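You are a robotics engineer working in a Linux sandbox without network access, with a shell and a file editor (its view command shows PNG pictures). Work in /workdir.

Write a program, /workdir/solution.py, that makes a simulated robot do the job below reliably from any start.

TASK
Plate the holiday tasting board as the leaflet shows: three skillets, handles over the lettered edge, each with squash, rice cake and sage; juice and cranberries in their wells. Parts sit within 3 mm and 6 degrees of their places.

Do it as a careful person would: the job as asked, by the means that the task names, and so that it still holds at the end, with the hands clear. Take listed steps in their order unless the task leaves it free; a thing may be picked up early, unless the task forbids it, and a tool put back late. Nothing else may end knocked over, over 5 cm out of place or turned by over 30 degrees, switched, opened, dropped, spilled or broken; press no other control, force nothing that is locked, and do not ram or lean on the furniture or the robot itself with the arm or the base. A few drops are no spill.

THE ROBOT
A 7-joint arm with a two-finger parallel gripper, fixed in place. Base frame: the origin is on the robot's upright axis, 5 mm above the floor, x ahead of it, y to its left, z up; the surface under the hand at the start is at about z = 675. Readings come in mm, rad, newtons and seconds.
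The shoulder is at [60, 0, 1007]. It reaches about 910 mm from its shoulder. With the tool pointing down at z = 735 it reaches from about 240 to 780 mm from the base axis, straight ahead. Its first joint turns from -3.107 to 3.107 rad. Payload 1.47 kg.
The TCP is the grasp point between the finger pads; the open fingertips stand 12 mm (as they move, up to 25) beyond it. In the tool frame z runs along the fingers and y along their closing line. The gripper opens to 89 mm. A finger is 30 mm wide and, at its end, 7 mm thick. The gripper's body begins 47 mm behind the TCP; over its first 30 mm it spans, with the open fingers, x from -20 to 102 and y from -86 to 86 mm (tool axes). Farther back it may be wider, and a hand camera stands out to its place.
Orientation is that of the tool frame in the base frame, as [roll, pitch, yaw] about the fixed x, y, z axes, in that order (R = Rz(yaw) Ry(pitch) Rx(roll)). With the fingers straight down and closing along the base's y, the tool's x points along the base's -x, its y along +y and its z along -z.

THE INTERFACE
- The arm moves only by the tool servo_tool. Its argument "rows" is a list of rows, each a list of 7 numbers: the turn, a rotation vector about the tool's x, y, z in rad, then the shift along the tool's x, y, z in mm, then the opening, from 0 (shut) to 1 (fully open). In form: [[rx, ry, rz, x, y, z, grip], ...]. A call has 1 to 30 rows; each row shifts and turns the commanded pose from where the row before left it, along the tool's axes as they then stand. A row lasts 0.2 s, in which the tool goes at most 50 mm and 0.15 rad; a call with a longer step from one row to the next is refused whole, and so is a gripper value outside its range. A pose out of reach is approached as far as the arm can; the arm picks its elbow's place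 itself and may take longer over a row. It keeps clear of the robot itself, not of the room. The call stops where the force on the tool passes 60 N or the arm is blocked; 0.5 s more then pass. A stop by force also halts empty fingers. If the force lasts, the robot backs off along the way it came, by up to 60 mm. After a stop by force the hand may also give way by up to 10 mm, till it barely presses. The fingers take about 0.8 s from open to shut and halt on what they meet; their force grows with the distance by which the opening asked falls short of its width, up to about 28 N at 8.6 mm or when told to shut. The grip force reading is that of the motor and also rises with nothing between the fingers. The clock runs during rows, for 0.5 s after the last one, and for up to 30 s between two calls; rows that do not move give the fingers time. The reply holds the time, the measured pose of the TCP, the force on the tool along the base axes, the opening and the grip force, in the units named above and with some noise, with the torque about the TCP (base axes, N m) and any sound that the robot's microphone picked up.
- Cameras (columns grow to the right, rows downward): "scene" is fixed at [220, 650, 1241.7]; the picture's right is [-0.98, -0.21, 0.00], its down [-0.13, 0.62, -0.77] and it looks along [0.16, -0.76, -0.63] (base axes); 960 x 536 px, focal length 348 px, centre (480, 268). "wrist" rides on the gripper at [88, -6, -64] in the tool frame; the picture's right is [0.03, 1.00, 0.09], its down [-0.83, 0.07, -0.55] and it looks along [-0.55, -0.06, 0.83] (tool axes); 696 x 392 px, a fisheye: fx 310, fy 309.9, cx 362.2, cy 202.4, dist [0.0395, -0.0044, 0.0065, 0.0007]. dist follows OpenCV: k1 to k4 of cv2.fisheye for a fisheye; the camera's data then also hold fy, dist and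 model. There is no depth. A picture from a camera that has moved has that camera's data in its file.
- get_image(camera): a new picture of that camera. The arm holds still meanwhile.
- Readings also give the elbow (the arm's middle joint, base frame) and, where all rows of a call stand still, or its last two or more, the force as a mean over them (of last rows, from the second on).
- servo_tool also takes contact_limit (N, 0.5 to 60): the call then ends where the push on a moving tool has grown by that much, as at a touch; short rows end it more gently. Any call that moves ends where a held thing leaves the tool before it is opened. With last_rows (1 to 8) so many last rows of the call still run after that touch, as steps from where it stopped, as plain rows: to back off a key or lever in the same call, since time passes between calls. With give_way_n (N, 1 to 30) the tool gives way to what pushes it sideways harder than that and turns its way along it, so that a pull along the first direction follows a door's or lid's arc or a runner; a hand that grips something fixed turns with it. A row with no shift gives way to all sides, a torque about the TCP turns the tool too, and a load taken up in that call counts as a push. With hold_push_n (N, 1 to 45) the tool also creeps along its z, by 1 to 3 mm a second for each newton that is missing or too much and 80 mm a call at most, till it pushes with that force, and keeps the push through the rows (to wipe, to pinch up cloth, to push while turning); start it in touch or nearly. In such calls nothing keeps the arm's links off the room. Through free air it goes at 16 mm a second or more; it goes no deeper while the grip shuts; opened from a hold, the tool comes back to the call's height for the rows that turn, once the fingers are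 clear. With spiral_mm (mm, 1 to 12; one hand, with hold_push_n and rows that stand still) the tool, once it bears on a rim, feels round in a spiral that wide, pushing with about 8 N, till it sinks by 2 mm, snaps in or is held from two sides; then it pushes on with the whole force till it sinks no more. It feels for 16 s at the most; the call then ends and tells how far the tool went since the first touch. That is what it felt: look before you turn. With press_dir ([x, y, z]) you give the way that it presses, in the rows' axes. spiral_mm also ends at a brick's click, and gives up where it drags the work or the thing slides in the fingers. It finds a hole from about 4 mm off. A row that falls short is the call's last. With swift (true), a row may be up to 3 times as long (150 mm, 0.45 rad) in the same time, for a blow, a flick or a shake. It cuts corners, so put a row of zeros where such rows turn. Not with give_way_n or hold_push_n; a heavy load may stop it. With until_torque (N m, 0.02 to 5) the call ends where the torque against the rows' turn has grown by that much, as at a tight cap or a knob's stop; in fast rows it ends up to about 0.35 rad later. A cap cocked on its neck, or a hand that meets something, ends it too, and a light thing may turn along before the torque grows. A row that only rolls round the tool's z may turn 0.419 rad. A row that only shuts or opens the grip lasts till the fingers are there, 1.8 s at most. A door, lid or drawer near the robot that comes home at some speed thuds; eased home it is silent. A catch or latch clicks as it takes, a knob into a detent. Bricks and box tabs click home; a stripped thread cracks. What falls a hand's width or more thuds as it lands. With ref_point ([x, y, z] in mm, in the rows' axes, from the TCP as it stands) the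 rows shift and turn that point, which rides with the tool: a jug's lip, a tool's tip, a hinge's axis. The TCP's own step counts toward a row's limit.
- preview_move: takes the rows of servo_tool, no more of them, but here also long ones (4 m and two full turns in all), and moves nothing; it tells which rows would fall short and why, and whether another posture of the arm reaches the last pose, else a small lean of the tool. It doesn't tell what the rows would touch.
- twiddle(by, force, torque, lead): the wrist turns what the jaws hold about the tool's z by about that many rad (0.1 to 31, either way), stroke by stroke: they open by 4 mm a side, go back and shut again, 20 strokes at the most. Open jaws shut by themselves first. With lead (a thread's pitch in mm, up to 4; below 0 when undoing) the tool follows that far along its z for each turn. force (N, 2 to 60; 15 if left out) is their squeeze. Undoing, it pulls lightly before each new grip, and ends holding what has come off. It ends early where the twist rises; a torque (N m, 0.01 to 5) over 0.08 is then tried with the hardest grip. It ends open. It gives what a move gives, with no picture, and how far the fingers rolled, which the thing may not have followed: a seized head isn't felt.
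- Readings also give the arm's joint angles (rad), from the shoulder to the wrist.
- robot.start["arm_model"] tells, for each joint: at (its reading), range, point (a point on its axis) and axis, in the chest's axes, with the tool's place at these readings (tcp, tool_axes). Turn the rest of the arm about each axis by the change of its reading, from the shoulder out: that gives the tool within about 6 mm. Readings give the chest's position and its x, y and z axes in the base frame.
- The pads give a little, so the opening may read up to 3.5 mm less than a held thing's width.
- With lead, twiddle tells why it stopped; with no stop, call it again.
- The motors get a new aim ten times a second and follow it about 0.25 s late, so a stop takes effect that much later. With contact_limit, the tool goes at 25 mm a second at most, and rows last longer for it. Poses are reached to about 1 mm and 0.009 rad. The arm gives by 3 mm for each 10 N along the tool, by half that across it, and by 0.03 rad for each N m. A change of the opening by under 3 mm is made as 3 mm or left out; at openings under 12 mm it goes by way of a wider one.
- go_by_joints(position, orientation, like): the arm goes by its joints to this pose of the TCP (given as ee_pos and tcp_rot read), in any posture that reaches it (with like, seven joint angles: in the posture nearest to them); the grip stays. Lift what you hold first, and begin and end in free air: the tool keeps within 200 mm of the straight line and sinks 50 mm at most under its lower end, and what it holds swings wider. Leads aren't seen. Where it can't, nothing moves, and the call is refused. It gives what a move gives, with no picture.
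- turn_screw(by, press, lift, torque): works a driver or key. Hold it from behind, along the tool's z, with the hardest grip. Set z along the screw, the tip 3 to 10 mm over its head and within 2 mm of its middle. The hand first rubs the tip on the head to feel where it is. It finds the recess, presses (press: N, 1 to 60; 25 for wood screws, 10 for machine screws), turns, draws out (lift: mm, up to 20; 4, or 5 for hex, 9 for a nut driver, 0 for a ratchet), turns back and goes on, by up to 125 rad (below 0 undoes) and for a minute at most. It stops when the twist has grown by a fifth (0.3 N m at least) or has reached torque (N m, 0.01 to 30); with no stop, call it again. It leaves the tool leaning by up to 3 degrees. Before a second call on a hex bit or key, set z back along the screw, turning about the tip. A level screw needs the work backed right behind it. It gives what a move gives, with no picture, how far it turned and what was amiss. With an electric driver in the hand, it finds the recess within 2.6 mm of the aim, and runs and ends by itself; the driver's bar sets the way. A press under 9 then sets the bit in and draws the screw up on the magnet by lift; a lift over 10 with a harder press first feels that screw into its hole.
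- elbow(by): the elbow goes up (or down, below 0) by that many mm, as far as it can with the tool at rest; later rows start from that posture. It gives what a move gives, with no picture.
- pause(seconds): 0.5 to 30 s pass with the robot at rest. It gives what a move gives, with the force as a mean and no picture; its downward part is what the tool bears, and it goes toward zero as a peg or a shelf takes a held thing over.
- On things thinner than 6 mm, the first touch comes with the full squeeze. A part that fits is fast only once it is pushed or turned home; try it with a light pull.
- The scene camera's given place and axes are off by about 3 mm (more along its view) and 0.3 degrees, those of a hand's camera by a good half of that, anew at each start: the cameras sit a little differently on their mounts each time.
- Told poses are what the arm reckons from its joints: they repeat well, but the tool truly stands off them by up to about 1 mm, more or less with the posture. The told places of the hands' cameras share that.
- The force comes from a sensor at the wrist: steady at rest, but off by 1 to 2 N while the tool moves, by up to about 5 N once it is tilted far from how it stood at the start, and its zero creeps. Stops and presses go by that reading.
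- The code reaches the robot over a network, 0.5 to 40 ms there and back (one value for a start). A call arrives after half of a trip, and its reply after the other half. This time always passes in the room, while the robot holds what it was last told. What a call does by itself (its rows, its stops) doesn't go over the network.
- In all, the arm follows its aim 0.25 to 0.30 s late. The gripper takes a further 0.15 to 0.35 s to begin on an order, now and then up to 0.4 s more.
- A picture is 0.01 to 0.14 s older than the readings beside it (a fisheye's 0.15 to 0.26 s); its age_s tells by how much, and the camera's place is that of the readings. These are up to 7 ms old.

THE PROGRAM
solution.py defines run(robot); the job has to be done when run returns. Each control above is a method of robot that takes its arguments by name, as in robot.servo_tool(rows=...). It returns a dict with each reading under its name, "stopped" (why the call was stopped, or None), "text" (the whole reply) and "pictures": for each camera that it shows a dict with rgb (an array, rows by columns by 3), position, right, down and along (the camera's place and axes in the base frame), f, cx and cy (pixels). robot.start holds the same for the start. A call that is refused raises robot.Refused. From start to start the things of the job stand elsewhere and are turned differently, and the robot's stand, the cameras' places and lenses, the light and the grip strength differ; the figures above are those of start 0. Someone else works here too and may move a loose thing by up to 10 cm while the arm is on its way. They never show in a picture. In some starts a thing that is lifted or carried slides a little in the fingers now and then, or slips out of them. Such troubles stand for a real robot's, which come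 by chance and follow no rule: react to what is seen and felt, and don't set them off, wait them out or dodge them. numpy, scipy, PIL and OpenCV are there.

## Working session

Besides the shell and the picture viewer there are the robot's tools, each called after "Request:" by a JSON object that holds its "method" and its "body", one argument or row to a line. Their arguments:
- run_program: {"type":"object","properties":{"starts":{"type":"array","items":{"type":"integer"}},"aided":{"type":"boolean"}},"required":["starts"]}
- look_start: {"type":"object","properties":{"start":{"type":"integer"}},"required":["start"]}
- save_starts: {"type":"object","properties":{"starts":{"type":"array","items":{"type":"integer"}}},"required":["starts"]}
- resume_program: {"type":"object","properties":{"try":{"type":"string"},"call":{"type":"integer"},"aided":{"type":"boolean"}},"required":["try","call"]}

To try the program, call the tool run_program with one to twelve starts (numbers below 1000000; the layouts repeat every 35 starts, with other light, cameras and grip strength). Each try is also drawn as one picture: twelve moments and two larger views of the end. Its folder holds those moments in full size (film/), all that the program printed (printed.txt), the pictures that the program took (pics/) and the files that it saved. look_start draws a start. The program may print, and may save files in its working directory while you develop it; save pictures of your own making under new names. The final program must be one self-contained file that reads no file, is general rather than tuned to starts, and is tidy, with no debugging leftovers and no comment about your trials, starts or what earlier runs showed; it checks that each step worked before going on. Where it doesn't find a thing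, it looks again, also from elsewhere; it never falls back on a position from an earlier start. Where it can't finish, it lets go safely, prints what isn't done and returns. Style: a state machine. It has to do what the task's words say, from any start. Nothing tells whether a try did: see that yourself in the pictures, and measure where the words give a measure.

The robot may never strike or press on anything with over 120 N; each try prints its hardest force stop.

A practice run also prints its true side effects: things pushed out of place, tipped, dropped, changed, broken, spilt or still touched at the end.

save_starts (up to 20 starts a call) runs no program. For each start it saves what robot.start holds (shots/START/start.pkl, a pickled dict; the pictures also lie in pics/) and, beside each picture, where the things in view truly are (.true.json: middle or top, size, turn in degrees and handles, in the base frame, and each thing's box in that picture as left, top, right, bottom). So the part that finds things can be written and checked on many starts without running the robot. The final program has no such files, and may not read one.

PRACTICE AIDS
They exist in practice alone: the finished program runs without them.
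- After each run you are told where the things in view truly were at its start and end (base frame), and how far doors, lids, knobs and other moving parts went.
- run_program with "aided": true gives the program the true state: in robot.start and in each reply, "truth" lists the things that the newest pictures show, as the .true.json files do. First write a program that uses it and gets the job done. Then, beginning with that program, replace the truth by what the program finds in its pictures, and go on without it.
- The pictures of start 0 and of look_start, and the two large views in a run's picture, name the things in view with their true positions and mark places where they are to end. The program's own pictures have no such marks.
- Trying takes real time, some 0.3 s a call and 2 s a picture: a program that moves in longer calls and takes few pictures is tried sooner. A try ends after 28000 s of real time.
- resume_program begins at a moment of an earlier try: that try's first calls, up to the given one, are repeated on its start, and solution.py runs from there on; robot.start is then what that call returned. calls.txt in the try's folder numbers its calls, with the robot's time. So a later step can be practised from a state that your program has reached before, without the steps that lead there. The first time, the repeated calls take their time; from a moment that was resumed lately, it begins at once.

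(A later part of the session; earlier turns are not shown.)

```bash
cd /workdir && cat src/b_things.py && cat src/d_plan.py
```

```text
# ------------------------------------------------------------------------------------ things
# Proportions for a board of 320 x 180 x 22. The real width and height factors are measured.
# A part's frame stands in the middle of its foot; a skillet's handle lies along -y, as does the
# board's lettered edge; the sage's long leaves lie along x.

BOARD_HALF = (160.0, 90.0)
BOARD_THICKNESS = 22.0
TRAY_FLOOR, TRAY_RIM = 3.3, 11.2
LEAFLET_DEPTH, LEAFLET_HEIGHT = 0.34, 0.58  # shares of its width
POT_WINDOW = 19.5  # radius of the clear middle of the lid

# half-widths at distances from the middle; the leaf's are shares of its length
SKILLET_HANDLE = [(45, 7.3), (55, 6.1), (77.8, 8.25), (82, 7.1), (85, 4.1), (86, 0)]
SAGE_LEAF = [(0.38, 0.25), (0.55, 0.283), (0.68, 0.265), (0.8, 0.21), (0.92, 0.11), (1.0, 0)]
SAGE_LEAF_LENGTHS, SAGE_LEAF_HEIGHT = [24.0, 21.3], 4.5

# x, y and radius of the board's wells
SKILLET_WELLS = [(-102.0, -28.0, 34.7), (0.0, -28.0, 34.7), (102.0, -28.0, 34.7)]
BOTTLE_WELLS = [(0.0, 55.7, 17.6), (-61.3, 55.7, 17.6), (-122.6, 55.7, 17.6)]
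POT_WELLS = [(97.5, 53.8, 24.3)]
WELLS = SKILLET_WELLS + BOTTLE_WELLS + POT_WELLS


@dataclass(frozen=True, eq=False)
class Kind:
    name: str
    profile: tuple       # (radius, height) of the outline, from the foot up
    wells: list          # where the parts of this kind belong
    seat: float          # height of the foot over the board's top when it is in place
    period: float = 0.0  # the turn after which it looks the same again; 0 if round
    food: bool = False   # comes on the tray
    pinch: float = 13.0  # how far under its width the jaws are asked to close
    tolerance: float = 2.0  # seen farther than this from its place, it is set down anew

    @property
    def radius(self):
        return max(r for r, _ in self.profile)

    @property
    def height(self):
        return self.profile[-1][1]


SKILLET = Kind("skillet", ((33.3, 0), (33.6, 8), (42.0, 21), (41.6, 22)), SKILLET_WELLS, -8.0,
               period=2 * np.pi, tolerance=2.3)
SQUASH = Kind("squash", ((22.5, 0), (24.3, 3), (24.3, 13), (22.5, 16)), SKILLET_WELLS, -4.0,
              food=True, pinch=1.1)
RICE = Kind("rice cake", ((19.0, 0), (20.0, 2), (20.0, 18), (19.0, 20)), SKILLET_WELLS, 12.0,
            food=True, pinch=4.2)
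SAGE = Kind("sage", ((24.0, 0), (24.0, 6), (7.5, 8), (7.5, 20)), SKILLET_WELLS, 31.5,
            period=np.pi, food=True, pinch=0.8)
POT = Kind("cranberry pot", ((20.5, 0), (24.0, 29), (25.5, 30), (25.5, 35)), POT_WELLS, -6.3,
           pinch=0.55)
BOTTLE = Kind("juice bottle", ((15.5, 0), (16.7, 2), (16.7, 55), (14.5, 63), (8.7, 73), (9.2, 74),
                               (9.2, 86)), BOTTLE_WELLS, -8.0, tolerance=2.8)
KINDS = [SKILLET, SQUASH, RICE, SAGE, POT, BOTTLE]
STACK = [SKILLET, SQUASH, RICE, SAGE]

# A bottle on its side: the frame stands on the ground under its middle, with x toward the cap.
FALLEN = Kind("fallen bottle", ((43.0, 0), (43.0, 33.4)), [], 0.0, period=2 * np.pi)


@dataclass(eq=False)
class Part:
    kind: Kind
    pose: Pose
    well: int = None      # which of its kind's wells it has been set down at
    placed: bool = False  # and was seen to sit right
    held: bool = False
    dangles: bool = False  # a skillet that has swung down in the fingers
    missed_at: Pose = None  # where it was not seen under the fingers
    tries: int = 0
    failed_grasps: list = field(default_factory=list)


class World:
    """What is known of the table and the things on it."""

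    def __init__(self):
        self.table = None    # height of its top
        self.board = None    # pose of the middle of its top
        self.leaflet = None  # pose of the middle of its lower edge, x to the rear
        self.leaflet_width = 0.0
        self.wide = 1.0
        self.tall = 1.0
        self.parts = []
        self.handles_slip = False  # a skillet has swung down when held by its handle
        self.well_shifts = {}  # how far each well is seen off the board's pose, from close by
        self.tray_spots = []   # points known to lie on the tray's floor
        self.table_spots = []  # and on the table's top

    @property
    def scale(self):
        return np.array([self.wide, self.wide, self.tall])

    def of_kind(self, kind):
        return [part for part in self.parts if part.kind is kind]

    def place(self, kind, well):
        x, y, _ = kind.wells[well]
        place = self.board @ Pose(self.scale * [x, y, kind.seat])
        return place.shifted(self.well_shifts.get(kind.wells[well], 0.0))

    def centres(self, kind, well):
        """What a part is centred on: its place on the board, and each part that lies under it."""
        below = [self.at_well(k, well) for k in STACK[:STACK.index(kind)]] if kind.food else []
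        return [self.place(kind, well)] + [part.pose for part in below if part is not None]

    def goal(self, kind, well):
        """The place, shifted halfway to the parts under it."""
        place, *below = self.centres(kind, well)
        middle = np.mean([pose.p for pose in below or [place]], axis=0)
        return place.shifted((middle - place.p) * [0.5, 0.5, 0])

    def error(self, part):
        """How far, and by what angle, a part is off its place."""
        centres, period = self.centres(part.kind, part.well), part.kind.period
        return (max(apart(part.pose, centre) for centre in centres),
                abs(wrap(part.pose.yaw - self.board.yaw, period)) if period else 0.0)

    def ground(self, kind):
        """The height at which parts of this kind stand to begin with."""
        return self.table + kind.food * TRAY_FLOOR * self.tall

    def support(self, kind, point):
        """The height at which a part of this kind would stand at this point."""
        if not self.over_board(point):
            on_tray = any(norm((spot - point)[:2]) < 45 for spot in self.tray_spots)
            return self.table + on_tray * TRAY_FLOOR * self.tall
        for well in range(len(kind.wells)):
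            if apart(self.place(kind, well), Pose(point)) < (30 if kind.food else 4):
                top = next((k for k in STACK if not self.at_well(k, well)), kind) if kind.food else kind
                return self.place(top, well).p[2]
        return self.board.p[2]

    @property
    def stood_up(self):
        """Where a fallen bottle's frame goes, in the frame of the bottle once it stands."""
        return Pose([BOTTLE.radius * self.wide, 0, FALLEN.radius * self.tall], about("y", -np.pi / 2))

    def at_well(self, kind, well):
        return next((part for part in self.of_kind(kind) if part.well == well), None)

    def is_filled(self, kind, well):
        return any(part.placed and part.well == well for part in self.of_kind(kind))

    def over_board(self, point):
        return all(np.abs((self.board.inverse() @ point)[:2]) < self.wide * np.array(BOARD_HALF))

    def middle(self, kind, pose):
        return pose @ (self.scale * [0, -22 if kind is SKILLET else 0, kind.height / 2])

    def move_board(self, pose):
        """The board was seen at this pose; what is in place on it went along."""
        shift = pose @ self.board.inverse()
        for part in self.parts:
            if part.well is not None:
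                part.pose = shift @ part.pose
        self.board, self.well_shifts = pose, {}

    def obstacles(self, without=None):
        """Upright blocks with rounded corners: x, y, yaw, half sizes, rounding, top."""
        blocks = [(0, 0, 0, 5000, 5000, 0, self.table)]

        def add(pose, x, y, half_x, half_y, rounding, top):
            at = pose @ (self.scale * [x, y, top])
            blocks.append((at[0], at[1], pose.yaw, half_x * self.wide, half_y * self.wide,
                           rounding * self.wide, at[2]))

        if self.board is not None:
            add(self.board, 0, 0, *BOARD_HALF, 0, 0)
        if self.leaflet is not None:
            depth, height = self.leaflet_width * np.array([LEAFLET_DEPTH, LEAFLET_HEIGHT])
            for t in np.arange(12) / 12:
                at = self.leaflet @ [(1.15 + t) * depth / 2, 0, (t + 1 / 12) * height]
                blocks.append((at[0], at[1], self.leaflet.yaw, (1.15 - t) * depth / 2,
                               self.leaflet_width / 2 + 8, 3, at[2]))
        for part in self.parts:
            if part is without:
                continue
            if part.kind is SKILLET:
                add(part.pose, 0, -60, 0, 18, 8.5, 22)
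            if part.kind is FALLEN:
                add(part.pose, 0, 0, FALLEN.radius * self.tall / self.wide, BOTTLE.radius, 0,
                    FALLEN.height * self.wide / self.tall)
            elif part.kind is SKILLET and without is not None and without.kind.food:
                for turn in np.arange(16) * np.pi / 8:
                    add(part.pose @ upright(0 * UP, turn), 40.3, 0, 0, 7, 1.7, 22)
            else:
                for radius, z in part.kind.profile[1:]:
                    add(part.pose, 0, 0, 0, 0, radius, z)
        return Obstacles(np.array(blocks, float))


class Obstacles:
    def __init__(self, blocks):
        self.blocks = blocks

    def gaps(self, points):
        """Level distance from each point to each block near them, and its height over the block."""
        middle = points[:, :2].mean(axis=0)
        extent = norm(points[:, :2] - middle).max() + 40
        b = self.blocks
        b = b[norm(b[:, :2] - middle) < extent + norm(b[:, 3:5]) + b[:, 5]]
        dx, dy = points[:, :1] - b[:, 0], points[:, 1:2] - b[:, 1]
        cos, sin = np.cos(b[:, 2]), np.sin(b[:, 2])
        u = np.maximum(np.abs(cos * dx + sin * dy) - b[:, 3], 0)
        v = np.maximum(np.abs(cos * dy - sin * dx) - b[:, 4], 0)
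        return np.hypot(u, v) - b[:, 5], points[:, 2:] - b[:, 6]

    def clearance(self, points):
        aside, above = self.gaps(points)
        return np.where(aside > 0, np.maximum(aside, above), above).min()

    def lift_needed(self, points, margin_aside, margin_above):
        aside, above = self.gaps(points)
        return (margin_above - above)[aside < margin_aside].max()


def part_shapes(world, kind):
    """The convex pieces of a part, each as a set of points."""
    if kind is FALLEN:
        return [world.stood_up.inverse() @ part_points(world, BOTTLE)]
    ring = circle(16)
    shapes = [np.vstack([ring * radius + z * UP for radius, z in kind.profile] + [ring * kind.radius / 2])]
    if kind is SKILLET:
        shapes.append(grid([-8, 8], np.linspace(-86, -42, 5), [13, 21]))
    return [shape * world.scale for shape in shapes]


def part_points(world, kind):
    return np.vstack(part_shapes(world, kind))

# ---------------------------------------------------------------------------------- planning

PAD_HALF_WIDTH = 15.0


@lru_cache
def finger_points(opening):
    """Points on both fingers, in the tool frame."""
    inner, tip = opening / 2, tip_length(opening)
    across = np.linspace(-PAD_HALF_WIDTH, PAD_HALF_WIDTH, 5)
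    one = np.vstack([grid(across, [inner, inner + 7], [tip, tip - 8]),
                     grid(across, [inner, inner + 12], [tip - 17, tip - 28]),
                     grid(across[::2], [inner + 18], [tip - 40])])
    return np.vstack([one, one * [1, -1, 1]])


@lru_cache
def body_points(opening):
    """Points on the finger links, the gripper's body, the camera and the wrist."""
    inner, tip = opening / 2, tip_length(opening)
    link = np.vstack([grid([-20, 0, 20], [inner + 30], [tip - 53]),
                      grid([-20, 0, 20], [inner + 42, max(inner + 42, 68)], [-47])])
    ring = circle(24)
    return np.vstack([link, link * [1, -1, 1],
                      grid(np.linspace(-20, 20, 4), np.linspace(-40, 40, 7), [-47]),
                      grid(np.linspace(30, 106, 7), np.linspace(-28, 28, 5), [-47]),
                      grid([110], np.linspace(-28, 28, 5), [-75, -100]),
                      ring * [40, 54, 0] - [0, 0, 72], ring * [44, 54, 0] - [0, 0, 110],
                      ring * 50 - [0, 0, 160], ring * 55 - [0, 0, 220], ring * 60 - [0, 0, 290]])


def hand_points(opening):
    return np.vstack([finger_points(opening), body_points(opening)])


def hand_shapes(opening):
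    """The pieces of the hand that its camera sees, each as a set of points."""
    inner, tip = opening / 2, tip_length(opening)
    across = [-PAD_HALF_WIDTH, PAD_HALF_WIDTH + 1]
    knuckle = grid(across, [inner, inner + 19], [tip - 42])
    pad = np.vstack([grid(across, [inner, inner + 8], [tip + 1]),
                     grid(across, [inner + 13], [tip - 15]), knuckle])
    link = np.vstack([knuckle, grid([-20, 20], [inner + 34], [tip - 53]),
                      grid([-20, 20], [0.4 * inner, inner + 44], [-47]),
                      grid([-20, 20], [0, 70], [-75])])
    palm = grid([-22, 26], [-45, 0, 45], [-50, -75])
    return [pad, link, pad * [1, -1, 1], link * [1, -1, 1], palm]


@dataclass
class Hold:
    """One way to hold a part."""
    tool: Pose    # the tool in the part's frame
    width: float  # expected width between the pads
    gap: float    # how much wider the fingers stand as they come
    cost: float
    slack: float = 10.0  # how much wider they stand as they go
    drop: float = 0.0    # how far over its seat on the board the part is let go
    hinged: bool = False  # the part can swing down between the pads


def pad_hold(point, yaw, pitch, width, gap, cost=0.0, **release):
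    """The pads close on the upright line through point and reach down to its height."""
    R = tool_pose([0, 0, 0], yaw, pitch).R
    corner = -PAD_HALF_WIDTH * np.sign(pitch)
    on_line = R @ [corner * min(abs(pitch) / 0.7, 0.85), 0, tip_length(width)]
    lowest = R @ [corner, 0, tip_length(width)]
    tool = Pose(point - np.array([on_line[0], on_line[1], lowest[2]]), R)
    return Hold(tool, width, gap, cost + 4 * abs(pitch) + 6 * pitch ** 2, **release)


def handle_hold(world, pitch):
    """The handle holds level only between pads that reach deep, and as near the pan as they can.

    The camera stands over the pan, toward which a positive pitch points the fingers. Their tips
    just clear the board's edge.
    """
    ahead, rise = PAD_HALF_WIDTH * np.cos(pitch), PAD_HALF_WIDTH * abs(np.sin(pitch))
    distance = 45.5 * world.wide + ahead + max(0.0, -20 * np.tan(pitch))
    over_edge = (BOARD_HALF[1] + SKILLET_WELLS[0][1] + 1) * world.wide - distance
    height = rise + 2.0
    if pitch >= 0:
        height = max(height, -SKILLET.seat * world.tall + 0.8 + max(0.0, over_edge) * np.tan(pitch))
    R = tool_pose(0 * UP, np.pi / 2, pitch).R
    width = 17.3 * world.wide
    return Hold(Pose([0, -distance, height] - tip_length(width) * R[:, 2], R), width, 16,
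                4 * abs(pitch - 0.1) + 6 * pitch ** 2 + 25 * world.handles_slip, hinged=True)


def rim_hold(world, side, angle):
    """The pads pinch the skillet's leaning wall, and let go before the outer one meets the board."""
    lean, width, slack = np.arctan(0.81 * world.wide / world.tall), 5.5, 5.0
    R = tool_pose(0 * UP, angle + side * np.pi / 2, 0, side * lean).R
    tool = Pose(world.scale * (36.4 * heading(angle) + 12.5 * UP) - tip_length(width) * R[:, 2], R)
    drop = 1.0 - SKILLET.seat * world.tall - (tool @ finger_points(width + slack))[:, 2].min()
    return Hold(tool, width, 8, 10.0 * (not world.handles_slip), slack, drop)


def holds(world, part):
    kind, wide, tall = part.kind, world.wide, world.tall
    over_rim = (TRAY_RIM - TRAY_FLOOR) * tall + 1.5
    if kind is SKILLET:
        return ([handle_hold(world, pitch) for pitch in np.arange(-2, 10) / 10]
                + [rim_hold(world, side, angle) for angle in np.radians(np.arange(-45, 226, 15))
                   for side in (1, -1)])
    if kind is FALLEN:
        return [pad_hold(4 * UP, 0, -pitch, 34.5 * wide, 14, -6 * pitch)
                for pitch in (0.35, 0.45, 0.55)]
    if kind is SQUASH:
        # Beside a squash, the skillet's wall leaves room for the fingertips only near the top.
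        over_wall = 12.7 * tall
        height, gap = ((over_wall, 3.5) if world.over_board(part.pose.p)
                       else (max(over_rim, 16 * tall - 6), 9))
        return [pad_hold(height * UP, 0, pitch, 48.1 * wide, gap, 10 * pitch,
                         slack=2.8, drop=max(0.0, over_wall - height))
                for pitch in np.arange(0, 0.61, 0.1)]
    if kind is RICE:
        return [pad_hold((over_rim + 0.5) * UP, 0, pitch, 39.5 * wide, 10, slack=13)
                for pitch in np.arange(0, 0.73, 0.12)]
    if kind is SAGE:
        return [pad_hold(over_rim * UP, np.pi / 4 + skew, pitch,
                         wide * np.hypot(10.3 * np.cos(skew), 15.1 * np.sin(skew)), 12, 6 * abs(skew))
                for skew in np.radians(np.arange(-75, 91, 15)) for pitch in np.arange(0, 0.73, 0.12)]
    if kind is POT:
        return [pad_hold(18 * tall * UP, 0, pitch, 50.5 * wide, 12)
                for pitch in np.arange(0, 1.06, 0.15)]
    return [pad_hold(73 * tall * UP, 0, pitch, 19.3 * wide, 16) for pitch in np.arange(0, 1.06, 0.15)]


def same_poses(kind, pose):
    """All poses in which the part looks as it does in this one."""
    turns = np.arange(0, 2 * np.pi - 1e-6, kind.period or np.pi / 12)
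    return [pose @ upright([0, 0, 0], turn) for turn in turns]


def approach(pose, distance):
    """The pose from which the fingers go straight in: from above, in the plane of the pads."""
    closing = pose.R[:, 1]
    way = UP - (UP @ closing) * closing
    return pose.shifted(distance * way / norm(way))


def posture_cost(pose, headroom=0.0):
    """How awkward the pose is for the arm; infinite if it is out of reach."""
    spare = min(spare_reach(pose), spare_reach(pose.shifted(headroom * UP)))
    twist = abs(tool_angles(pose)[0])
    cramp = min(norm(wrist_centre(pose)[:2]), span(pose @ [105, 0, -60]))
    if spare < 0 or twist > 3.3 or cramp < 105 or pose.tilt < np.radians(108):
        return np.inf
    return (2 * max(0, 1 - spare / 30) + 20 * max(0, twist - 2.6) ** 2 + 0.1 * twist
            + 3 * max(0, 1 - (cramp - 105) / 100))


def grasp_cost(pose, opening, obstacles):
    cost = posture_cost(pose, headroom=45)
    if not np.isfinite(cost):
        return cost
    aside, above = obstacles.gaps(pose @ finger_points(opening))
    finger_room = aside[above < 0.5].min(initial=50)
    body_room = obstacles.clearance(pose @ body_points(opening))
    if finger_room < 1 or body_room < 2:
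        return np.inf
    return cost + 8 * max(0, 1 - finger_room / 10) ** 2 + 8 * max(0, 1 - body_room / 25) ** 2


@dataclass
class Plan:
    hold: Hold
    pick: Pose  # of the tool
    put: Pose
    well: int   # None if the part is only set aside
    cost: float


def targets(world, part, well):
    """Poses of the part at that well, or else at free places from which it is easy to take."""
    if well is not None:
        return same_poses(part.kind, world.goal(part.kind, well))
    kind = BOTTLE if part.kind is FALLEN else part.kind
    spots = world.tray_spots if kind.food else world.table_spots
    obstacles = world.obstacles(without=part)
    points = part_points(world, kind) * [1.2, 1.2, 1] + 5 * UP
    easy = min(holds(world, Part(kind, Pose())), key=lambda hold: hold.cost)
    poses = [upright((a + b) / 2, part.pose.yaw + turn)
             for a, b in combinations_with_replacement(spots, 2) for turn in np.arange(12) * np.pi / 6]
    poses = [pose for pose in poses if 330 < span(pose.p) < 620 and obstacles.clearance(pose @ points) > 4
             and grasp_cost(pose @ easy.tool, easy.width + easy.gap, obstacles) < 2]
    return [pose @ world.stood_up for pose in poses] if part.kind is FALLEN else poses


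def put_costs(hold, poses, obstacles):
    """The cost and the tool's pose for each of the part's poses that the hold allows."""
    puts = [(pose @ hold.tool).shifted(hold.drop * UP) for pose in poses]
    costs = [grasp_cost(put, hold.width + hold.slack, obstacles) for put in puts]
    return [(cost, put) for cost, put in zip(costs, puts) if np.isfinite(cost)]


def best_plan(world, part, well):
    """The easiest way to bring the part to that well, or aside; None if there is none."""
    obstacles, poses = world.obstacles(without=part), targets(world, part, well)
    best = None
    for hold in sorted(holds(world, part), key=lambda hold: hold.cost):
        if best is not None and hold.cost > best.cost:
            break
        picks = [pose @ hold.tool for pose in same_poses(part.kind, part.pose)]
        picks = [(grasp_cost(pick, hold.width + hold.gap, obstacles) + failure_cost(part, pick), pick)
                 for pick in picks]
        picks = [(cost, pick) for cost, pick in picks if np.isfinite(cost)]
        for put_cost, put in put_costs(hold, poses, obstacles) if picks else []:
            for pick_cost, pick in picks:
                cost = hold.cost + put_cost + pick_cost + 0.15 * abs(wrap(put.yaw - pick.yaw))
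                if best is None or cost < best.cost:
                    best = Plan(hold, pick, put, well, cost)
    return best


def failure_cost(part, pick):
    return sum(6.0 for failed in part.failed_grasps
               if norm(failed.p - pick.p) < 25 and np.abs(failed.R - pick.R).max() < 0.3)


def route(start, goal, points, obstacles, margin=14.0):
    """Waypoints round the base from start to goal, as low as the things in the way allow."""
    a, b = (np.array([span(pose.p), azimuth(pose.p), pose.p[2], *tool_angles(pose)])
            for pose in (start, goal))
    d = b - a
    travel = np.hypot(d[0], d[1] * max(a[0], b[0]))
    count = int(max(travel / 42, (abs(d[1] + d[3]) + norm(d[4:])) / 0.14)) + 1

    def waypoint(t, z):
        distance, angle, _, yaw, pitch, roll = a + t * d
        pose = tool_pose(polar(distance, angle, z), angle + yaw, pitch, roll)
        for _ in range(60):
            if spare_reach(pose) >= (0 if 0 < t < 1 else -4):
                break
            pose = pose.shifted(-5 * heading(angle))
        return pose

    steps = np.linspace(0, 1, count + 1)
    heights = a[2] + steps * d[2]
    if travel > 2 or count > 1:
        for _ in range(2):
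            lifts = [obstacles.lift_needed(waypoint(t, z) @ points, 18.0, margin)
                     for t, z in zip(steps, heights)]
            heights = np.maximum(heights, ndimage.maximum_filter1d(heights + lifts, 3))
    return [waypoint(t, z) for t, z in zip(steps, heights)] + [goal]


CAMERA_IN_TOOL = np.array([88.0, 0.0, -67.0])
SIGHT_IN_TOOL = np.array([-np.sin(0.33), 0.0, np.cos(0.33)])  # passes well clear of the fingers


def viewpoint(point, distance, yaw, points, obstacles):
    """A tool pose that shows the point from about that distance and yaw, from above if it can."""
    found = []
    for turn in np.radians(np.arange(-150, 181, 30)):
        for pitch in (0.3, 0.1, 0.45, 0.6, 0.8, 1.0):
            for farther in (0, 35, 70, 130):
                R = tool_pose([0, 0, 0], yaw + turn, pitch).R
                pose = Pose(point - R @ (CAMERA_IN_TOOL + (distance + farther) * SIGHT_IN_TOOL), R)
                cost = 0.5 * posture_cost(pose) + 1.5 * abs(turn) + 4 * abs(pitch - 0.3) + farther / 40
                if np.isfinite(cost):
                    found.append((cost, pose))
    for _, pose in sorted(found, key=lambda option: option[0]):
        if obstacles.clearance(pose @ points) > 20:
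            return pose
    raise Setback("there is no place to look from")
```

```bash
cd /workdir && cat src/e_job.py
```

```text
# --------------------------------------------------------------------------------------- job

SWEEP_STEP = np.radians(15)
ANGLE_TOLERANCE = np.radians(3.5)
LIMIT, ANGLE_LIMIT = 2.8, np.radians(5)
MOST_TRIES, MOST_SETBACKS = 8, 40


class State(Enum):
    SURVEY = auto()
    CALIBRATE = auto()
    TAKE_STOCK = auto()
    CHOOSE = auto()
    LOOK = auto()
    SEARCH = auto()
    GRASP = auto()
    CARRY = auto()
    FIND_BOARD = auto()
    SET_DOWN = auto()
    SET_ASIDE = auto()
    CHECK = auto()
    INSPECT = auto()
    DONE = auto()


class Job:
    """The state machine: each state is the method of its name, and returns the next state."""

    def __init__(self, robot):
        self.robot = robot
        self.arm = Arm(robot)
        self.world = World()
        self.home = self.arm.pose
        self.world.table = self.home.p[2] - 200
        self.mount = Pose()    # how the camera sits off its told pose
        self.sweep_views = {}
        self.sweeps = 0
        self.part = None       # the part in work, with its well and plan
        self.well = None
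        self.plan = None
        self.board_in_doubt = False
        self.board_just_found = False
        self.inspections = 0
        self.setbacks = 0

    def run(self):
        state = State.SURVEY
        while state is not State.DONE and self.setbacks < MOST_SETBACKS:
            try:
                state = getattr(self, state.name.lower())()
            except (Setback, self.robot.Refused) as setback:
                print(f"{state.name}: {setback}")
                state = self.recover()
        self.finish()

    # ---- moving and looking

    @property
    def holding(self):
        return self.part is not None and self.part.held

    def carried_points(self):
        """The hand and what it holds, in the tool frame."""
        tool, held = self.plan.hold.tool, part_points(self.world, self.part.kind)
        angles = (0.7, 1.4) if self.part.dangles else ()
        held = np.vstack([held] + [swung(tool, angle) @ held for angle in angles])
        return np.vstack([hand_points(self.arm.opening), tool.inverse() @ held])

    def rest_pose(self, angle):
        return tool_pose(polar(450, angle, self.world.table + 260), angle, 0.2)

    def travel(self, goal, settle=0):
        """Takes the empty hand to the goal."""
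        arm, obstacles = self.arm, self.world.obstacles()
        points = hand_points(arm.asked_opening)
        way = route(arm.aim, goal, points, obstacles)
        if arm.twisted and norm(goal.p - arm.aim.p) > 200 or not arm.can_reach(way):
            clear = polar(min(span(arm.aim.p), 490), azimuth(arm.aim.p), self.world.table + 230)
            arm.move(route(arm.aim, Pose(clear, arm.aim.R), points, obstacles))
            arm.raise_elbow(self.rest_pose(azimuth(goal.p)))
            way = route(arm.aim, goal, points, obstacles)
        if not arm.move(way, settle=settle):
            raise Setback(f"the hand did not get there: {arm.stopped}")

    def picture(self, of_held=False):
        hidden = hand_shapes(self.arm.opening)
        if self.holding and not of_held:
            hidden += [self.plan.hold.tool.inverse() @ (1.1 * shape)
                       for shape in part_shapes(self.world, self.part.kind)]
        return View(self.robot.get_image(camera="wrist")["pictures"]["wrist"], self.mount,
                    [self.arm.pose @ points for points in hidden])

    def look_at(self, point, distance, yaw):
        points = np.vstack([hand_points(self.arm.asked_opening), hand_points(FULL_OPENING)])
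        self.travel(viewpoint(point, distance, yaw, points, self.world.obstacles()), settle=2)
        if self.arm.asked_opening < FULL_OPENING:
            self.arm.set_opening(FULL_OPENING)
        return self.picture()

    def look_at_part(self, kind, pose, yaw):
        return self.look_at(self.world.middle(kind, pose), 180 if kind.food else 230, yaw)

    def sweep(self, middle, half_angle):
        """Adds views on a zigzag round the base, and returns them all.

        A sweep that starts afresh looks from far where the one before looked from near.
        """
        self.sweeps += not self.sweep_views
        low, high = np.rint(np.clip(middle + np.radians([-half_angle, half_angle]), -2.1, 2.1) / SWEEP_STEP)
        steps = [step for step in range(int(low), int(high) + 1) if step not in self.sweep_views]
        if azimuth(self.arm.pose.p) > middle:
            steps.reverse()
        for step in steps:
            distance, pitch = (530, 0.75) if (step + self.sweeps) % 2 else (410, 0.42)
            angle = step * SWEEP_STEP
            self.travel(tool_pose(polar(distance, angle, self.world.table + 230), angle, pitch), settle=2)
            self.sweep_views[step] = self.picture()
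        return list(self.sweep_views.values())

    # ---- finding out what is where

    def survey(self):
        world, angle = self.world, azimuth(self.home.p)
        world.table, world.board = self.home.p[2] - 230, None
        self.sweep_views = {}
        self.arm.asked_opening = FULL_OPENING
        self.arm.raise_elbow(self.rest_pose(angle))
        for half_angle in (45, 75, 120):
            views = self.sweep(angle, half_angle)
            table = find_table(views)
            score, board, wide = find_board(views, polar(300, angle, table + 20), 760,
                                            np.arange(0.86, 1.22, 0.02))
            if score > 0.4:
                world.table, world.board, world.wide = table, board, wide
                return State.CALIBRATE
        raise Setback("the board is not to be seen")

    def calibrate(self):
        world = self.world
        views = [view for view in self.sweep(azimuth(world.board.p), 55)
                 if view.shows(world.board @ board_outline(world.wide).points).mean() > 0.5
                 and norm((view.pose.p - world.board.p)[:2]) < 250]
        views += [self.look_at(world.board.p, 300, azimuth(world.board.p) + turn) for turn in (-2, 0, 2)]
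        world.board, world.wide, self.mount, worst = calibrate(views, world.board, world.wide, False)
        if worst > 0.6:
            raise Setback("the views of the board do not agree")
        board = world.board.at_height(self.feel_board())
        world.board, world.wide, self.mount, _ = calibrate(views, board, world.wide, True)
        for view in self.sweep_views.values():
            view.pose = view.told @ self.mount
        return State.TAKE_STOCK

    def feel_board(self):
        """The height of the board's top, by a light touch between the wells."""
        arm, board = self.arm, self.world.board
        arm.set_opening(18.0)
        spot = board @ (self.world.wide * np.array([48.0, 22.0, 0.0]))
        yaw = azimuth(spot) + wrap(board.yaw - azimuth(spot), np.pi)
        touching = tool_pose(spot + tip_length(arm.opening) * UP, yaw)
        self.travel(touching.shifted(30 * UP))
        for step, back in ((2.0, 4.0), (0.6, 150.0)):
            if arm.move([touching.shifted(-15 * UP)], step=step, touch=2):
                raise Setback("the board is not felt where it was seen")
            height = arm.pose.p[2]
            arm.move([touching.at_height(height + back)], settle=1)
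        return height - tip_length(arm.opening)

    def take_stock(self):
        world = self.world
        for half_angle in (55, 85, 110):
            views = self.sweep(azimuth(world.board.p), half_angle)
            world.tall = measure_tall(views, world.board, world.wide)
            world.table = world.board.p[2] - BOARD_THICKNESS * world.tall
            world.leaflet, world.leaflet_width = find_leaflet(views, world)
            self.list_parts(views)
            if len(world.parts) == sum(len(kind.wells) for kind in KINDS):
                break
            self.sweep_views = {}
        world.tray_spots = [part.pose.p for part in world.parts if part.kind.food]
        world.table_spots = [part.pose.p for part in world.parts if not part.kind.food]
        return State.CHOOSE

    def list_parts(self, views):
        """The best matches have the first claim to a spot; the food lies together on the tray."""
        world, matches = self.world, []
        for kind in KINDS:
            ground = world.board.at_height(world.ground(kind)).p
            matches += [(score, kind, pose)
                        for score, pose in find_parts(views, kind, world.scale, ground, 760, 2.0)]
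        world.parts = []
        for score, kind, pose in sorted(matches, key=lambda match: -match[0]):
            food = [apart(part.pose, pose) for part in world.parts if part.kind.food and kind.food]
            if (score > 0.55 and len(world.of_kind(kind)) < len(kind.wells)
                    and min(food, default=0) < 230
                    and world.obstacles().clearance(pose @ np.array([10 * UP])) > 5):
                world.parts.append(Part(kind, pose))

    def choose(self):
        """Takes up the first place, in the leaflet's order, that is still to be filled."""
        if self.board_in_doubt:
            return State.FIND_BOARD
        for kind in KINDS:
            for well in range(len(kind.wells)):
                tasks = [task for task in self.tasks(kind, well) if task[0].tries < MOST_TRIES]
                if tasks:
                    self.part, self.well = min(tasks, key=lambda task: self.effort(*task))
                    return State.LOOK
        self.part = None
        return State.INSPECT

    def tasks(self, kind, well):
        """The moves, as (part, well), of which any one is the next step toward filling this place."""
        world = self.world
        layers = STACK if kind in STACK else [kind]
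        below, above = layers[:layers.index(kind)], layers[layers.index(kind) + 1:]
        if world.is_filled(kind, well) or not all(world.is_filled(k, well) for k in below):
            return []
        on_top = [world.at_well(k, well) for k in above if world.at_well(k, well)]
        if on_top:
            return [(on_top[-1], None)]
        if world.at_well(kind, well):
            return [(world.at_well(kind, well), well)]
        fallen = [(part, None) for part in world.of_kind(FALLEN) if kind is BOTTLE]
        return fallen + [(part, well) for part in world.of_kind(kind) if part.well is None]

    def effort(self, part, well):
        plan = best_plan(self.world, part, well)
        return (100 if plan is None else plan.cost) + span(part.pose.p) / 500 + 2 * part.tries

    def make_plan(self):
        """Straight to the well if that is easy enough, else by way of a free place."""
        direct = None if self.well is None else best_plan(self.world, self.part, self.well)
        if direct is not None and direct.cost < 12:
            return direct
        aside = best_plan(self.world, self.part, None)
        return aside if direct is None or aside is not None and aside.cost + 6 < direct.cost else direct

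    def look(self):
        """Measures the part from close by, and notes what else has been moved."""
        part = self.part
        part.tries += 1
        plan = self.make_plan()
        expected = part.pose
        view = self.look_at_part(part.kind, expected, plan.pick.yaw if plan else azimuth(expected.p))
        self.note_moved_parts(view)
        if apart(part.pose, expected) > 25:
            return State.LOOK
        if not self.measure(view, part, 25):
            return State.SEARCH
        self.plan = self.make_plan()
        if self.plan is None:
            raise Setback(f"there is no way to take the {part.kind.name}")
        return State.GRASP

    def measure(self, view, part, within):
        """Updates the part's pose, if the view shows it that near to where it is thought to be."""
        scale = self.world.scale
        for _, pose in find_parts([view], part.kind, scale, part.pose.p, within + 110, 1.0, sure=0.8):
            if apart(pose, part.pose) < within:
                pose, share = measure_part(view, part.kind, scale, pose, part.well is not None)
                if share > 0.45:
                    part.pose = pose
                    return True
        return False

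    def note_moved_parts(self, view):
        world = self.world
        for kind in KINDS:
            loose = [part for part in world.of_kind(kind) if part.well is None]
            if not loose:
                continue
            ground = view.pose.at_height(world.ground(kind)).p
            found = find_parts([view], kind, world.scale, ground, 260, 1.5)
            for score, pose in found:
                missing = [part for part in loose if apart(part.pose, pose) < 130
                           and all(apart(part.pose, seen) > 10 for _, seen in found)]
                if (score > 0.72 and missing and not world.over_board(pose.p)
                        and all(apart(part.pose, pose) > 10 for part in world.parts)):
                    min(missing, key=lambda part: apart(part.pose, pose)).pose = pose

    def search(self):
        """Looks for the part round where it was last, then all over the table."""
        world, part = self.world, self.part
        print(f"SEARCH: the {part.kind.name} is not where it was")
        part.well, part.placed = None, False
        angle = azimuth(part.pose.p)
        last = polar(np.clip(span(part.pose.p), 300, 700), angle, world.table)
        views = [self.look_at(last + side * heading(angle + np.pi / 2), 320, angle) for side in (-70, 70)]
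        found = find_stray(views, world, part, 280)
        if found is None:
            self.sweep_views = {}
            found = find_stray(self.sweep(azimuth(world.board.p), 85), world, part, 900)
        if found is None:
            part.tries += 3
        else:
            part.kind, part.pose = found
        return State.CHOOSE

    def find_board(self):
        """Measures anew where the board is."""
        world = self.world
        for earlier_looks, turn in enumerate((0, 1.5, -1, 0, 1)):
            view = self.look_at(world.board.p, 330, azimuth(world.board.p) + turn)
            if board_shift(view, world, world.board.p, np.inf) is not None:
                self.board_in_doubt, self.board_just_found = False, True
                return State.CHOOSE
            if earlier_looks:
                world.move_board(find_moved_board(view, world) or world.board)
        raise Setback("the board is not to be found")

    def look_at_well(self, part, yaw):
        """A view of a part at its well, brought into line with the board's edges round about."""
        world, well = self.world, part.kind.wells[part.well]
        view = self.look_at_part(part.kind, part.pose, yaw)
        shift = board_shift(view, world, part.pose.p, 140)
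        if shift is None:
            self.board_in_doubt = True
        else:
            world.well_shifts[well] = (world.well_shifts.get(well, 0.0) + shift) / 2
            view.pose = view.pose.shifted(world.well_shifts[well] - shift)
        return view

    # ---- handling a part

    def grasp(self):
        arm, part, hold, pick = self.arm, self.part, self.plan.hold, self.plan.pick
        arm.set_opening(hold.width + hold.gap)
        self.travel(approach(pick, 32), settle=2)
        if not self.still_there(part):
            raise Setback(f"the {part.kind.name} is not under the fingers")
        part.failed_grasps.append(pick)
        arm.move([pick], step=5, touch=4, settle=1)
        if norm(arm.pose.p - pick.p) > 2.5:
            raise Setback(f"the fingers met something on their way to the {part.kind.name}")
        miss = Pose((pick.inverse() @ arm.pose.p) * [1, 0, 1])
        hold.tool, self.plan.put = hold.tool @ miss, self.plan.put @ miss
        arm.grip(hold.width - part.kind.pinch)
        if not arm.gripping or abs(arm.opening - hold.width) > 6:
            arm.set_opening(max(arm.opening, hold.width) + hold.gap)
            raise Setback(f"the fingers did not get hold of the {part.kind.name}")
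        part.held, part.well, part.placed = True, None, False
        if not arm.move([approach(pick, 25)], step=12, settle=2):
            raise Setback(f"the {part.kind.name} was not lifted: {arm.stopped}")
        if hold.hinged and not self.stays_level():
            self.world.handles_slip = True
            arm.move([pick], step=3, touch=6)
            self.let_go(part.pose.p[2], None)
            raise Setback("the skillet does not stay level when held by its handle")
        part.failed_grasps.pop()
        return State.CARRY

    def still_there(self, part):
        """A last look from close by, unless a look from above has since overruled one here."""
        if part.missed_at is not None and apart(part.missed_at, part.pose) < 4:
            return True
        pose, share = measure_part(self.picture(), part.kind, self.world.scale, part.pose,
                                   faintest=PLAIN_EDGE)
        part.missed_at = None if share > 0.4 and apart(pose, part.pose) < 4 else part.pose
        return part.missed_at is None

    def hold_as_seen(self):
        view = self.picture(of_held=True)
        return measure_held_skillet(view, self.world.scale, self.arm.pose, self.plan.hold.tool)

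    def stays_level(self):
        """Once the handles are known to slip, they are a last resort, and some sag is put up with."""
        tool = self.hold_as_seen()
        return tool is not None and (self.world.handles_slip
                                     or (self.plan.hold.tool @ tool.inverse()).tilt < np.radians(4))

    def carry(self):
        """Takes the part over its place; a skillet, which can swing down, is watched on the way."""
        arm, part, plan, hold = self.arm, self.part, self.plan, self.plan.hold
        way = route(arm.aim, self.hover_pose(), self.carried_points(), self.world.obstacles(without=part),
                    margin=24.0 if hold.hinged else 14.0)
        watched, tool = hold.hinged and not part.dangles, hold.tool
        for leg in np.array_split(way, len(way) // 5 + 1 if watched else 1):
            if not arm.move(list(leg), step=30, settle=2) or not arm.gripping:
                raise Setback(f"the {part.kind.name} did not get there: {arm.stopped}")
            if watched and (tool := self.hold_as_seen()) is None:
                part.dangles = self.world.handles_slip = True
                raise Setback("the skillet has swung down in the fingers")
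        if plan.well is not None and not self.board_just_found:
            self.board_in_doubt = board_shift(self.picture(), self.world, plan.put.p, np.inf) is None
            if self.board_in_doubt:
                raise Setback("the board is not where it was")
        levelled = plan.put @ hold.tool.inverse() @ tool
        if watched and spare_reach(levelled) > 0:
            plan.put, hold.tool = levelled, tool
            arm.move([self.hover_pose()], step=12)
        return State.SET_DOWN

    def hover_pose(self):
        lowest = self.laying_down()[0] if self.part.dangles else self.plan.put
        return lowest.shifted((28 if self.part.kind is SKILLET else 24) * UP)

    def laying_down(self):
        """The tool's arc that rolls a dangling skillet over its far edge onto its foot."""
        put, tool = self.plan.put, self.plan.hold.tool
        points, edge = part_points(self.world, SKILLET), self.world.scale * [0, 38, 10]
        swings = [swung(tool, angle) for angle in np.radians(np.arange(80, 0, -8))]
        steps = [(edge - swing @ edge) * [1, 1, 0] - (swing @ points)[:, 2].min() * UP for swing in swings]
        return [put.shifted(put.R @ tool.R.T @ step) for step in steps]

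    def set_aside(self):
        """Plans a free place for the held part."""
        world, plan = self.world, self.plan
        puts = put_costs(plan.hold, targets(world, self.part, None), world.obstacles(without=self.part))
        plan.well = None
        _, plan.put = min(puts or [(0.0, plan.pick)],
                          key=lambda put: put[0] + 0.15 * abs(wrap(put[1].yaw - self.arm.pose.yaw)))
        return State.CARRY

    def set_down(self):
        part, plan = self.part, self.plan
        if part.dangles:
            self.arm.move(self.laying_down(), step=5, touch=15)
        height = self.lower(plan.put)
        depth = -part.kind.seat * self.world.tall - plan.hold.drop
        if plan.well is not None and not part.kind.food and height > depth / 2:
            self.feel_for_well(height, depth)
        elif height > 12:
            self.board_in_doubt |= plan.well is not None
            raise Setback(f"something is in the way of the {part.kind.name}")
        if part.kind is FALLEN:
            part.kind, plan.hold.tool = BOTTLE, self.world.stood_up @ plan.hold.tool
        self.let_go((plan.put @ plan.hold.tool.inverse()).p[2] - plan.hold.drop, plan.well)
        return State.CHOOSE if plan.well is None else State.CHECK

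    def let_go(self, height, well):
        arm, part, hold = self.arm, self.part, self.plan.hold
        rested = arm.pose @ hold.tool.inverse()
        arm.set_opening(arm.opening + hold.slack)
        part.pose = upright(rested.p, rested.yaw).at_height(height)
        part.held, part.dangles, part.well = False, False, well
        arm.move([approach(arm.aim, max(30.0, part.kind.height * self.world.tall + 35 - hold.tool.p[2]))],
                 step=12)

    def lower(self, put):
        """Lowers the held part till it touches; returns how far over put the tool then is."""
        arm, kind, hold = self.arm, self.part.kind, self.plan.hold
        step, touch = (0.8, 1.5) if kind.pinch < 5 else (1.5, 3.0)
        beyond = 0 if hold.drop and self.plan.well is not None else hold.drop + 4
        if arm.move([put.shifted(12 * UP)], step=5, touch=3, settle=1):
            for attempt in range(4):
                if attempt:
                    arm.move([put.at_height(arm.pose.p[2] + 3)], settle=1)
                arm.move([put.shifted(-beyond * UP)], step=step, touch=touch)
                if apart(arm.pose, put) < 0.65:
                    break
        if not arm.gripping and arm.pose.p[2] - put.p[2] > 4:
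            raise Setback(f"the {kind.name} is no longer in the fingers")
        return arm.pose.p[2] - put.p[2]

    def feel_for_well(self, first_height, depth):
        """The part touched early: it bears on the well's rim, or has slid down in the fingers."""
        arm, put = self.arm, self.plan.put

        def feel(offset):
            arm.move([arm.aim.at_height(put.p[2] + 22), put.shifted(offset + 22 * UP)], step=12)
            return self.lower(put.shifted(offset))

        pattern = [*2.2 * circle(4), *upright(0 * UP, np.pi / 4) @ (3.5 * circle(4)), *5.5 * circle(8)]
        offsets, heights = [0 * UP], [first_height]
        while pattern and len(offsets) < 20:
            dips = np.maximum(max(heights) - np.array(heights) - 0.8, 0)
            deepest = dips @ offsets / max(dips.sum(), 1e-6)
            offsets.append(deepest if norm(deepest - offsets).min() > 0.6 else pattern.pop(0))
            heights.append(feel(offsets[-1]))
            seated = max(0.4 * depth, max(heights) - 0.6 * depth)
            best = np.argmin(heights)
            if heights[best] < seated <= heights[-1]:
                heights[best] = feel(offsets[best])
            if heights[best] < seated:
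                return
        self.board_in_doubt = True
        raise Setback(f"the {self.part.kind.name} does not go into its well")

    def check(self):
        world, part = self.world, self.part
        self.board_just_found = False
        if not self.measure(self.look_at_well(part, self.arm.pose.yaw), part, 12):
            return State.SEARCH
        distance, angle = world.error(part)
        if part.tries < 4:
            part.placed = distance < part.kind.tolerance and angle < ANGLE_TOLERANCE
        else:
            part.placed = distance < LIMIT and angle < ANGLE_LIMIT
        return State.CHOOSE

    def inspect(self):
        """Looks once more at every place, since a later step may have disturbed it."""
        world = self.world
        self.inspections += 1
        if self.inspections > 3 or not any(part.placed for part in world.parts):
            return State.DONE
        self.find_board()
        for layers in (STACK, [POT], [BOTTLE]):
            for well in range(len(layers[0].wells)):
                parts = [world.at_well(kind, well) for kind in layers if world.is_filled(kind, well)]
                if not parts:
                    continue
                self.part = parts[-1]
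                view = self.look_at_well(self.part, azimuth(self.part.pose.p))
                if not self.measure(view, self.part, 12):
                    return State.SEARCH
                for part in parts:
                    pose, share = measure_part(view, part.kind, world.scale, part.pose, stacked=True)
                    if share > 0.55:
                        part.pose = pose
                    distance, angle = world.error(part)
                    part.placed = distance < LIMIT and angle < ANGLE_LIMIT
                if not all(part.placed for part in parts):
                    return State.CHOOSE
        return State.DONE

    # ---- when a step fails, and at the end

    def recover(self):
        arm, part = self.arm, self.part
        self.setbacks += 1 if self.world.parts else MOST_SETBACKS / 4
        lost = self.holding and not arm.gripping
        if lost:
            fallen = arm.pose @ self.plan.hold.tool.inverse()
            part.held = part.dangles = False
            part.pose = upright(fallen.p, fallen.yaw).at_height(self.world.ground(part.kind))
            arm.set_opening(self.plan.hold.width + self.plan.hold.slack)
        self.rise()
        if not self.world.parts:
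            return State.SURVEY
        return State.SEARCH if lost else State.SET_ASIDE if self.holding else State.CHOOSE

    def rise(self):
        lift = self.world.table + (110 if self.holding else 170) - self.arm.aim.p[2]
        self.arm.move([self.arm.aim.shifted(np.clip(lift, 10, 60) * UP)], step=12)

    def finish(self):
        arm, world = self.arm, self.world
        if self.holding:
            arm.move([arm.aim.at_height(world.table)], step=3, touch=3)
            arm.set_opening(arm.opening + 10)
            self.part.held = False
            self.rise()
        try:
            self.travel(self.rest_pose(azimuth(arm.pose.p)))
        except (Setback, self.robot.Refused) as setback:
            print(f"The hand is not at its rest: {setback}")
        undone = [f"{kind.name} {well + 1}" for kind in KINDS for well in range(len(kind.wells))
                  if not world.is_filled(kind, well)]
        print("Not done: " + ", ".join(undone) if undone else "The board is plated.")


def run(robot):
    Job(robot).run()
```

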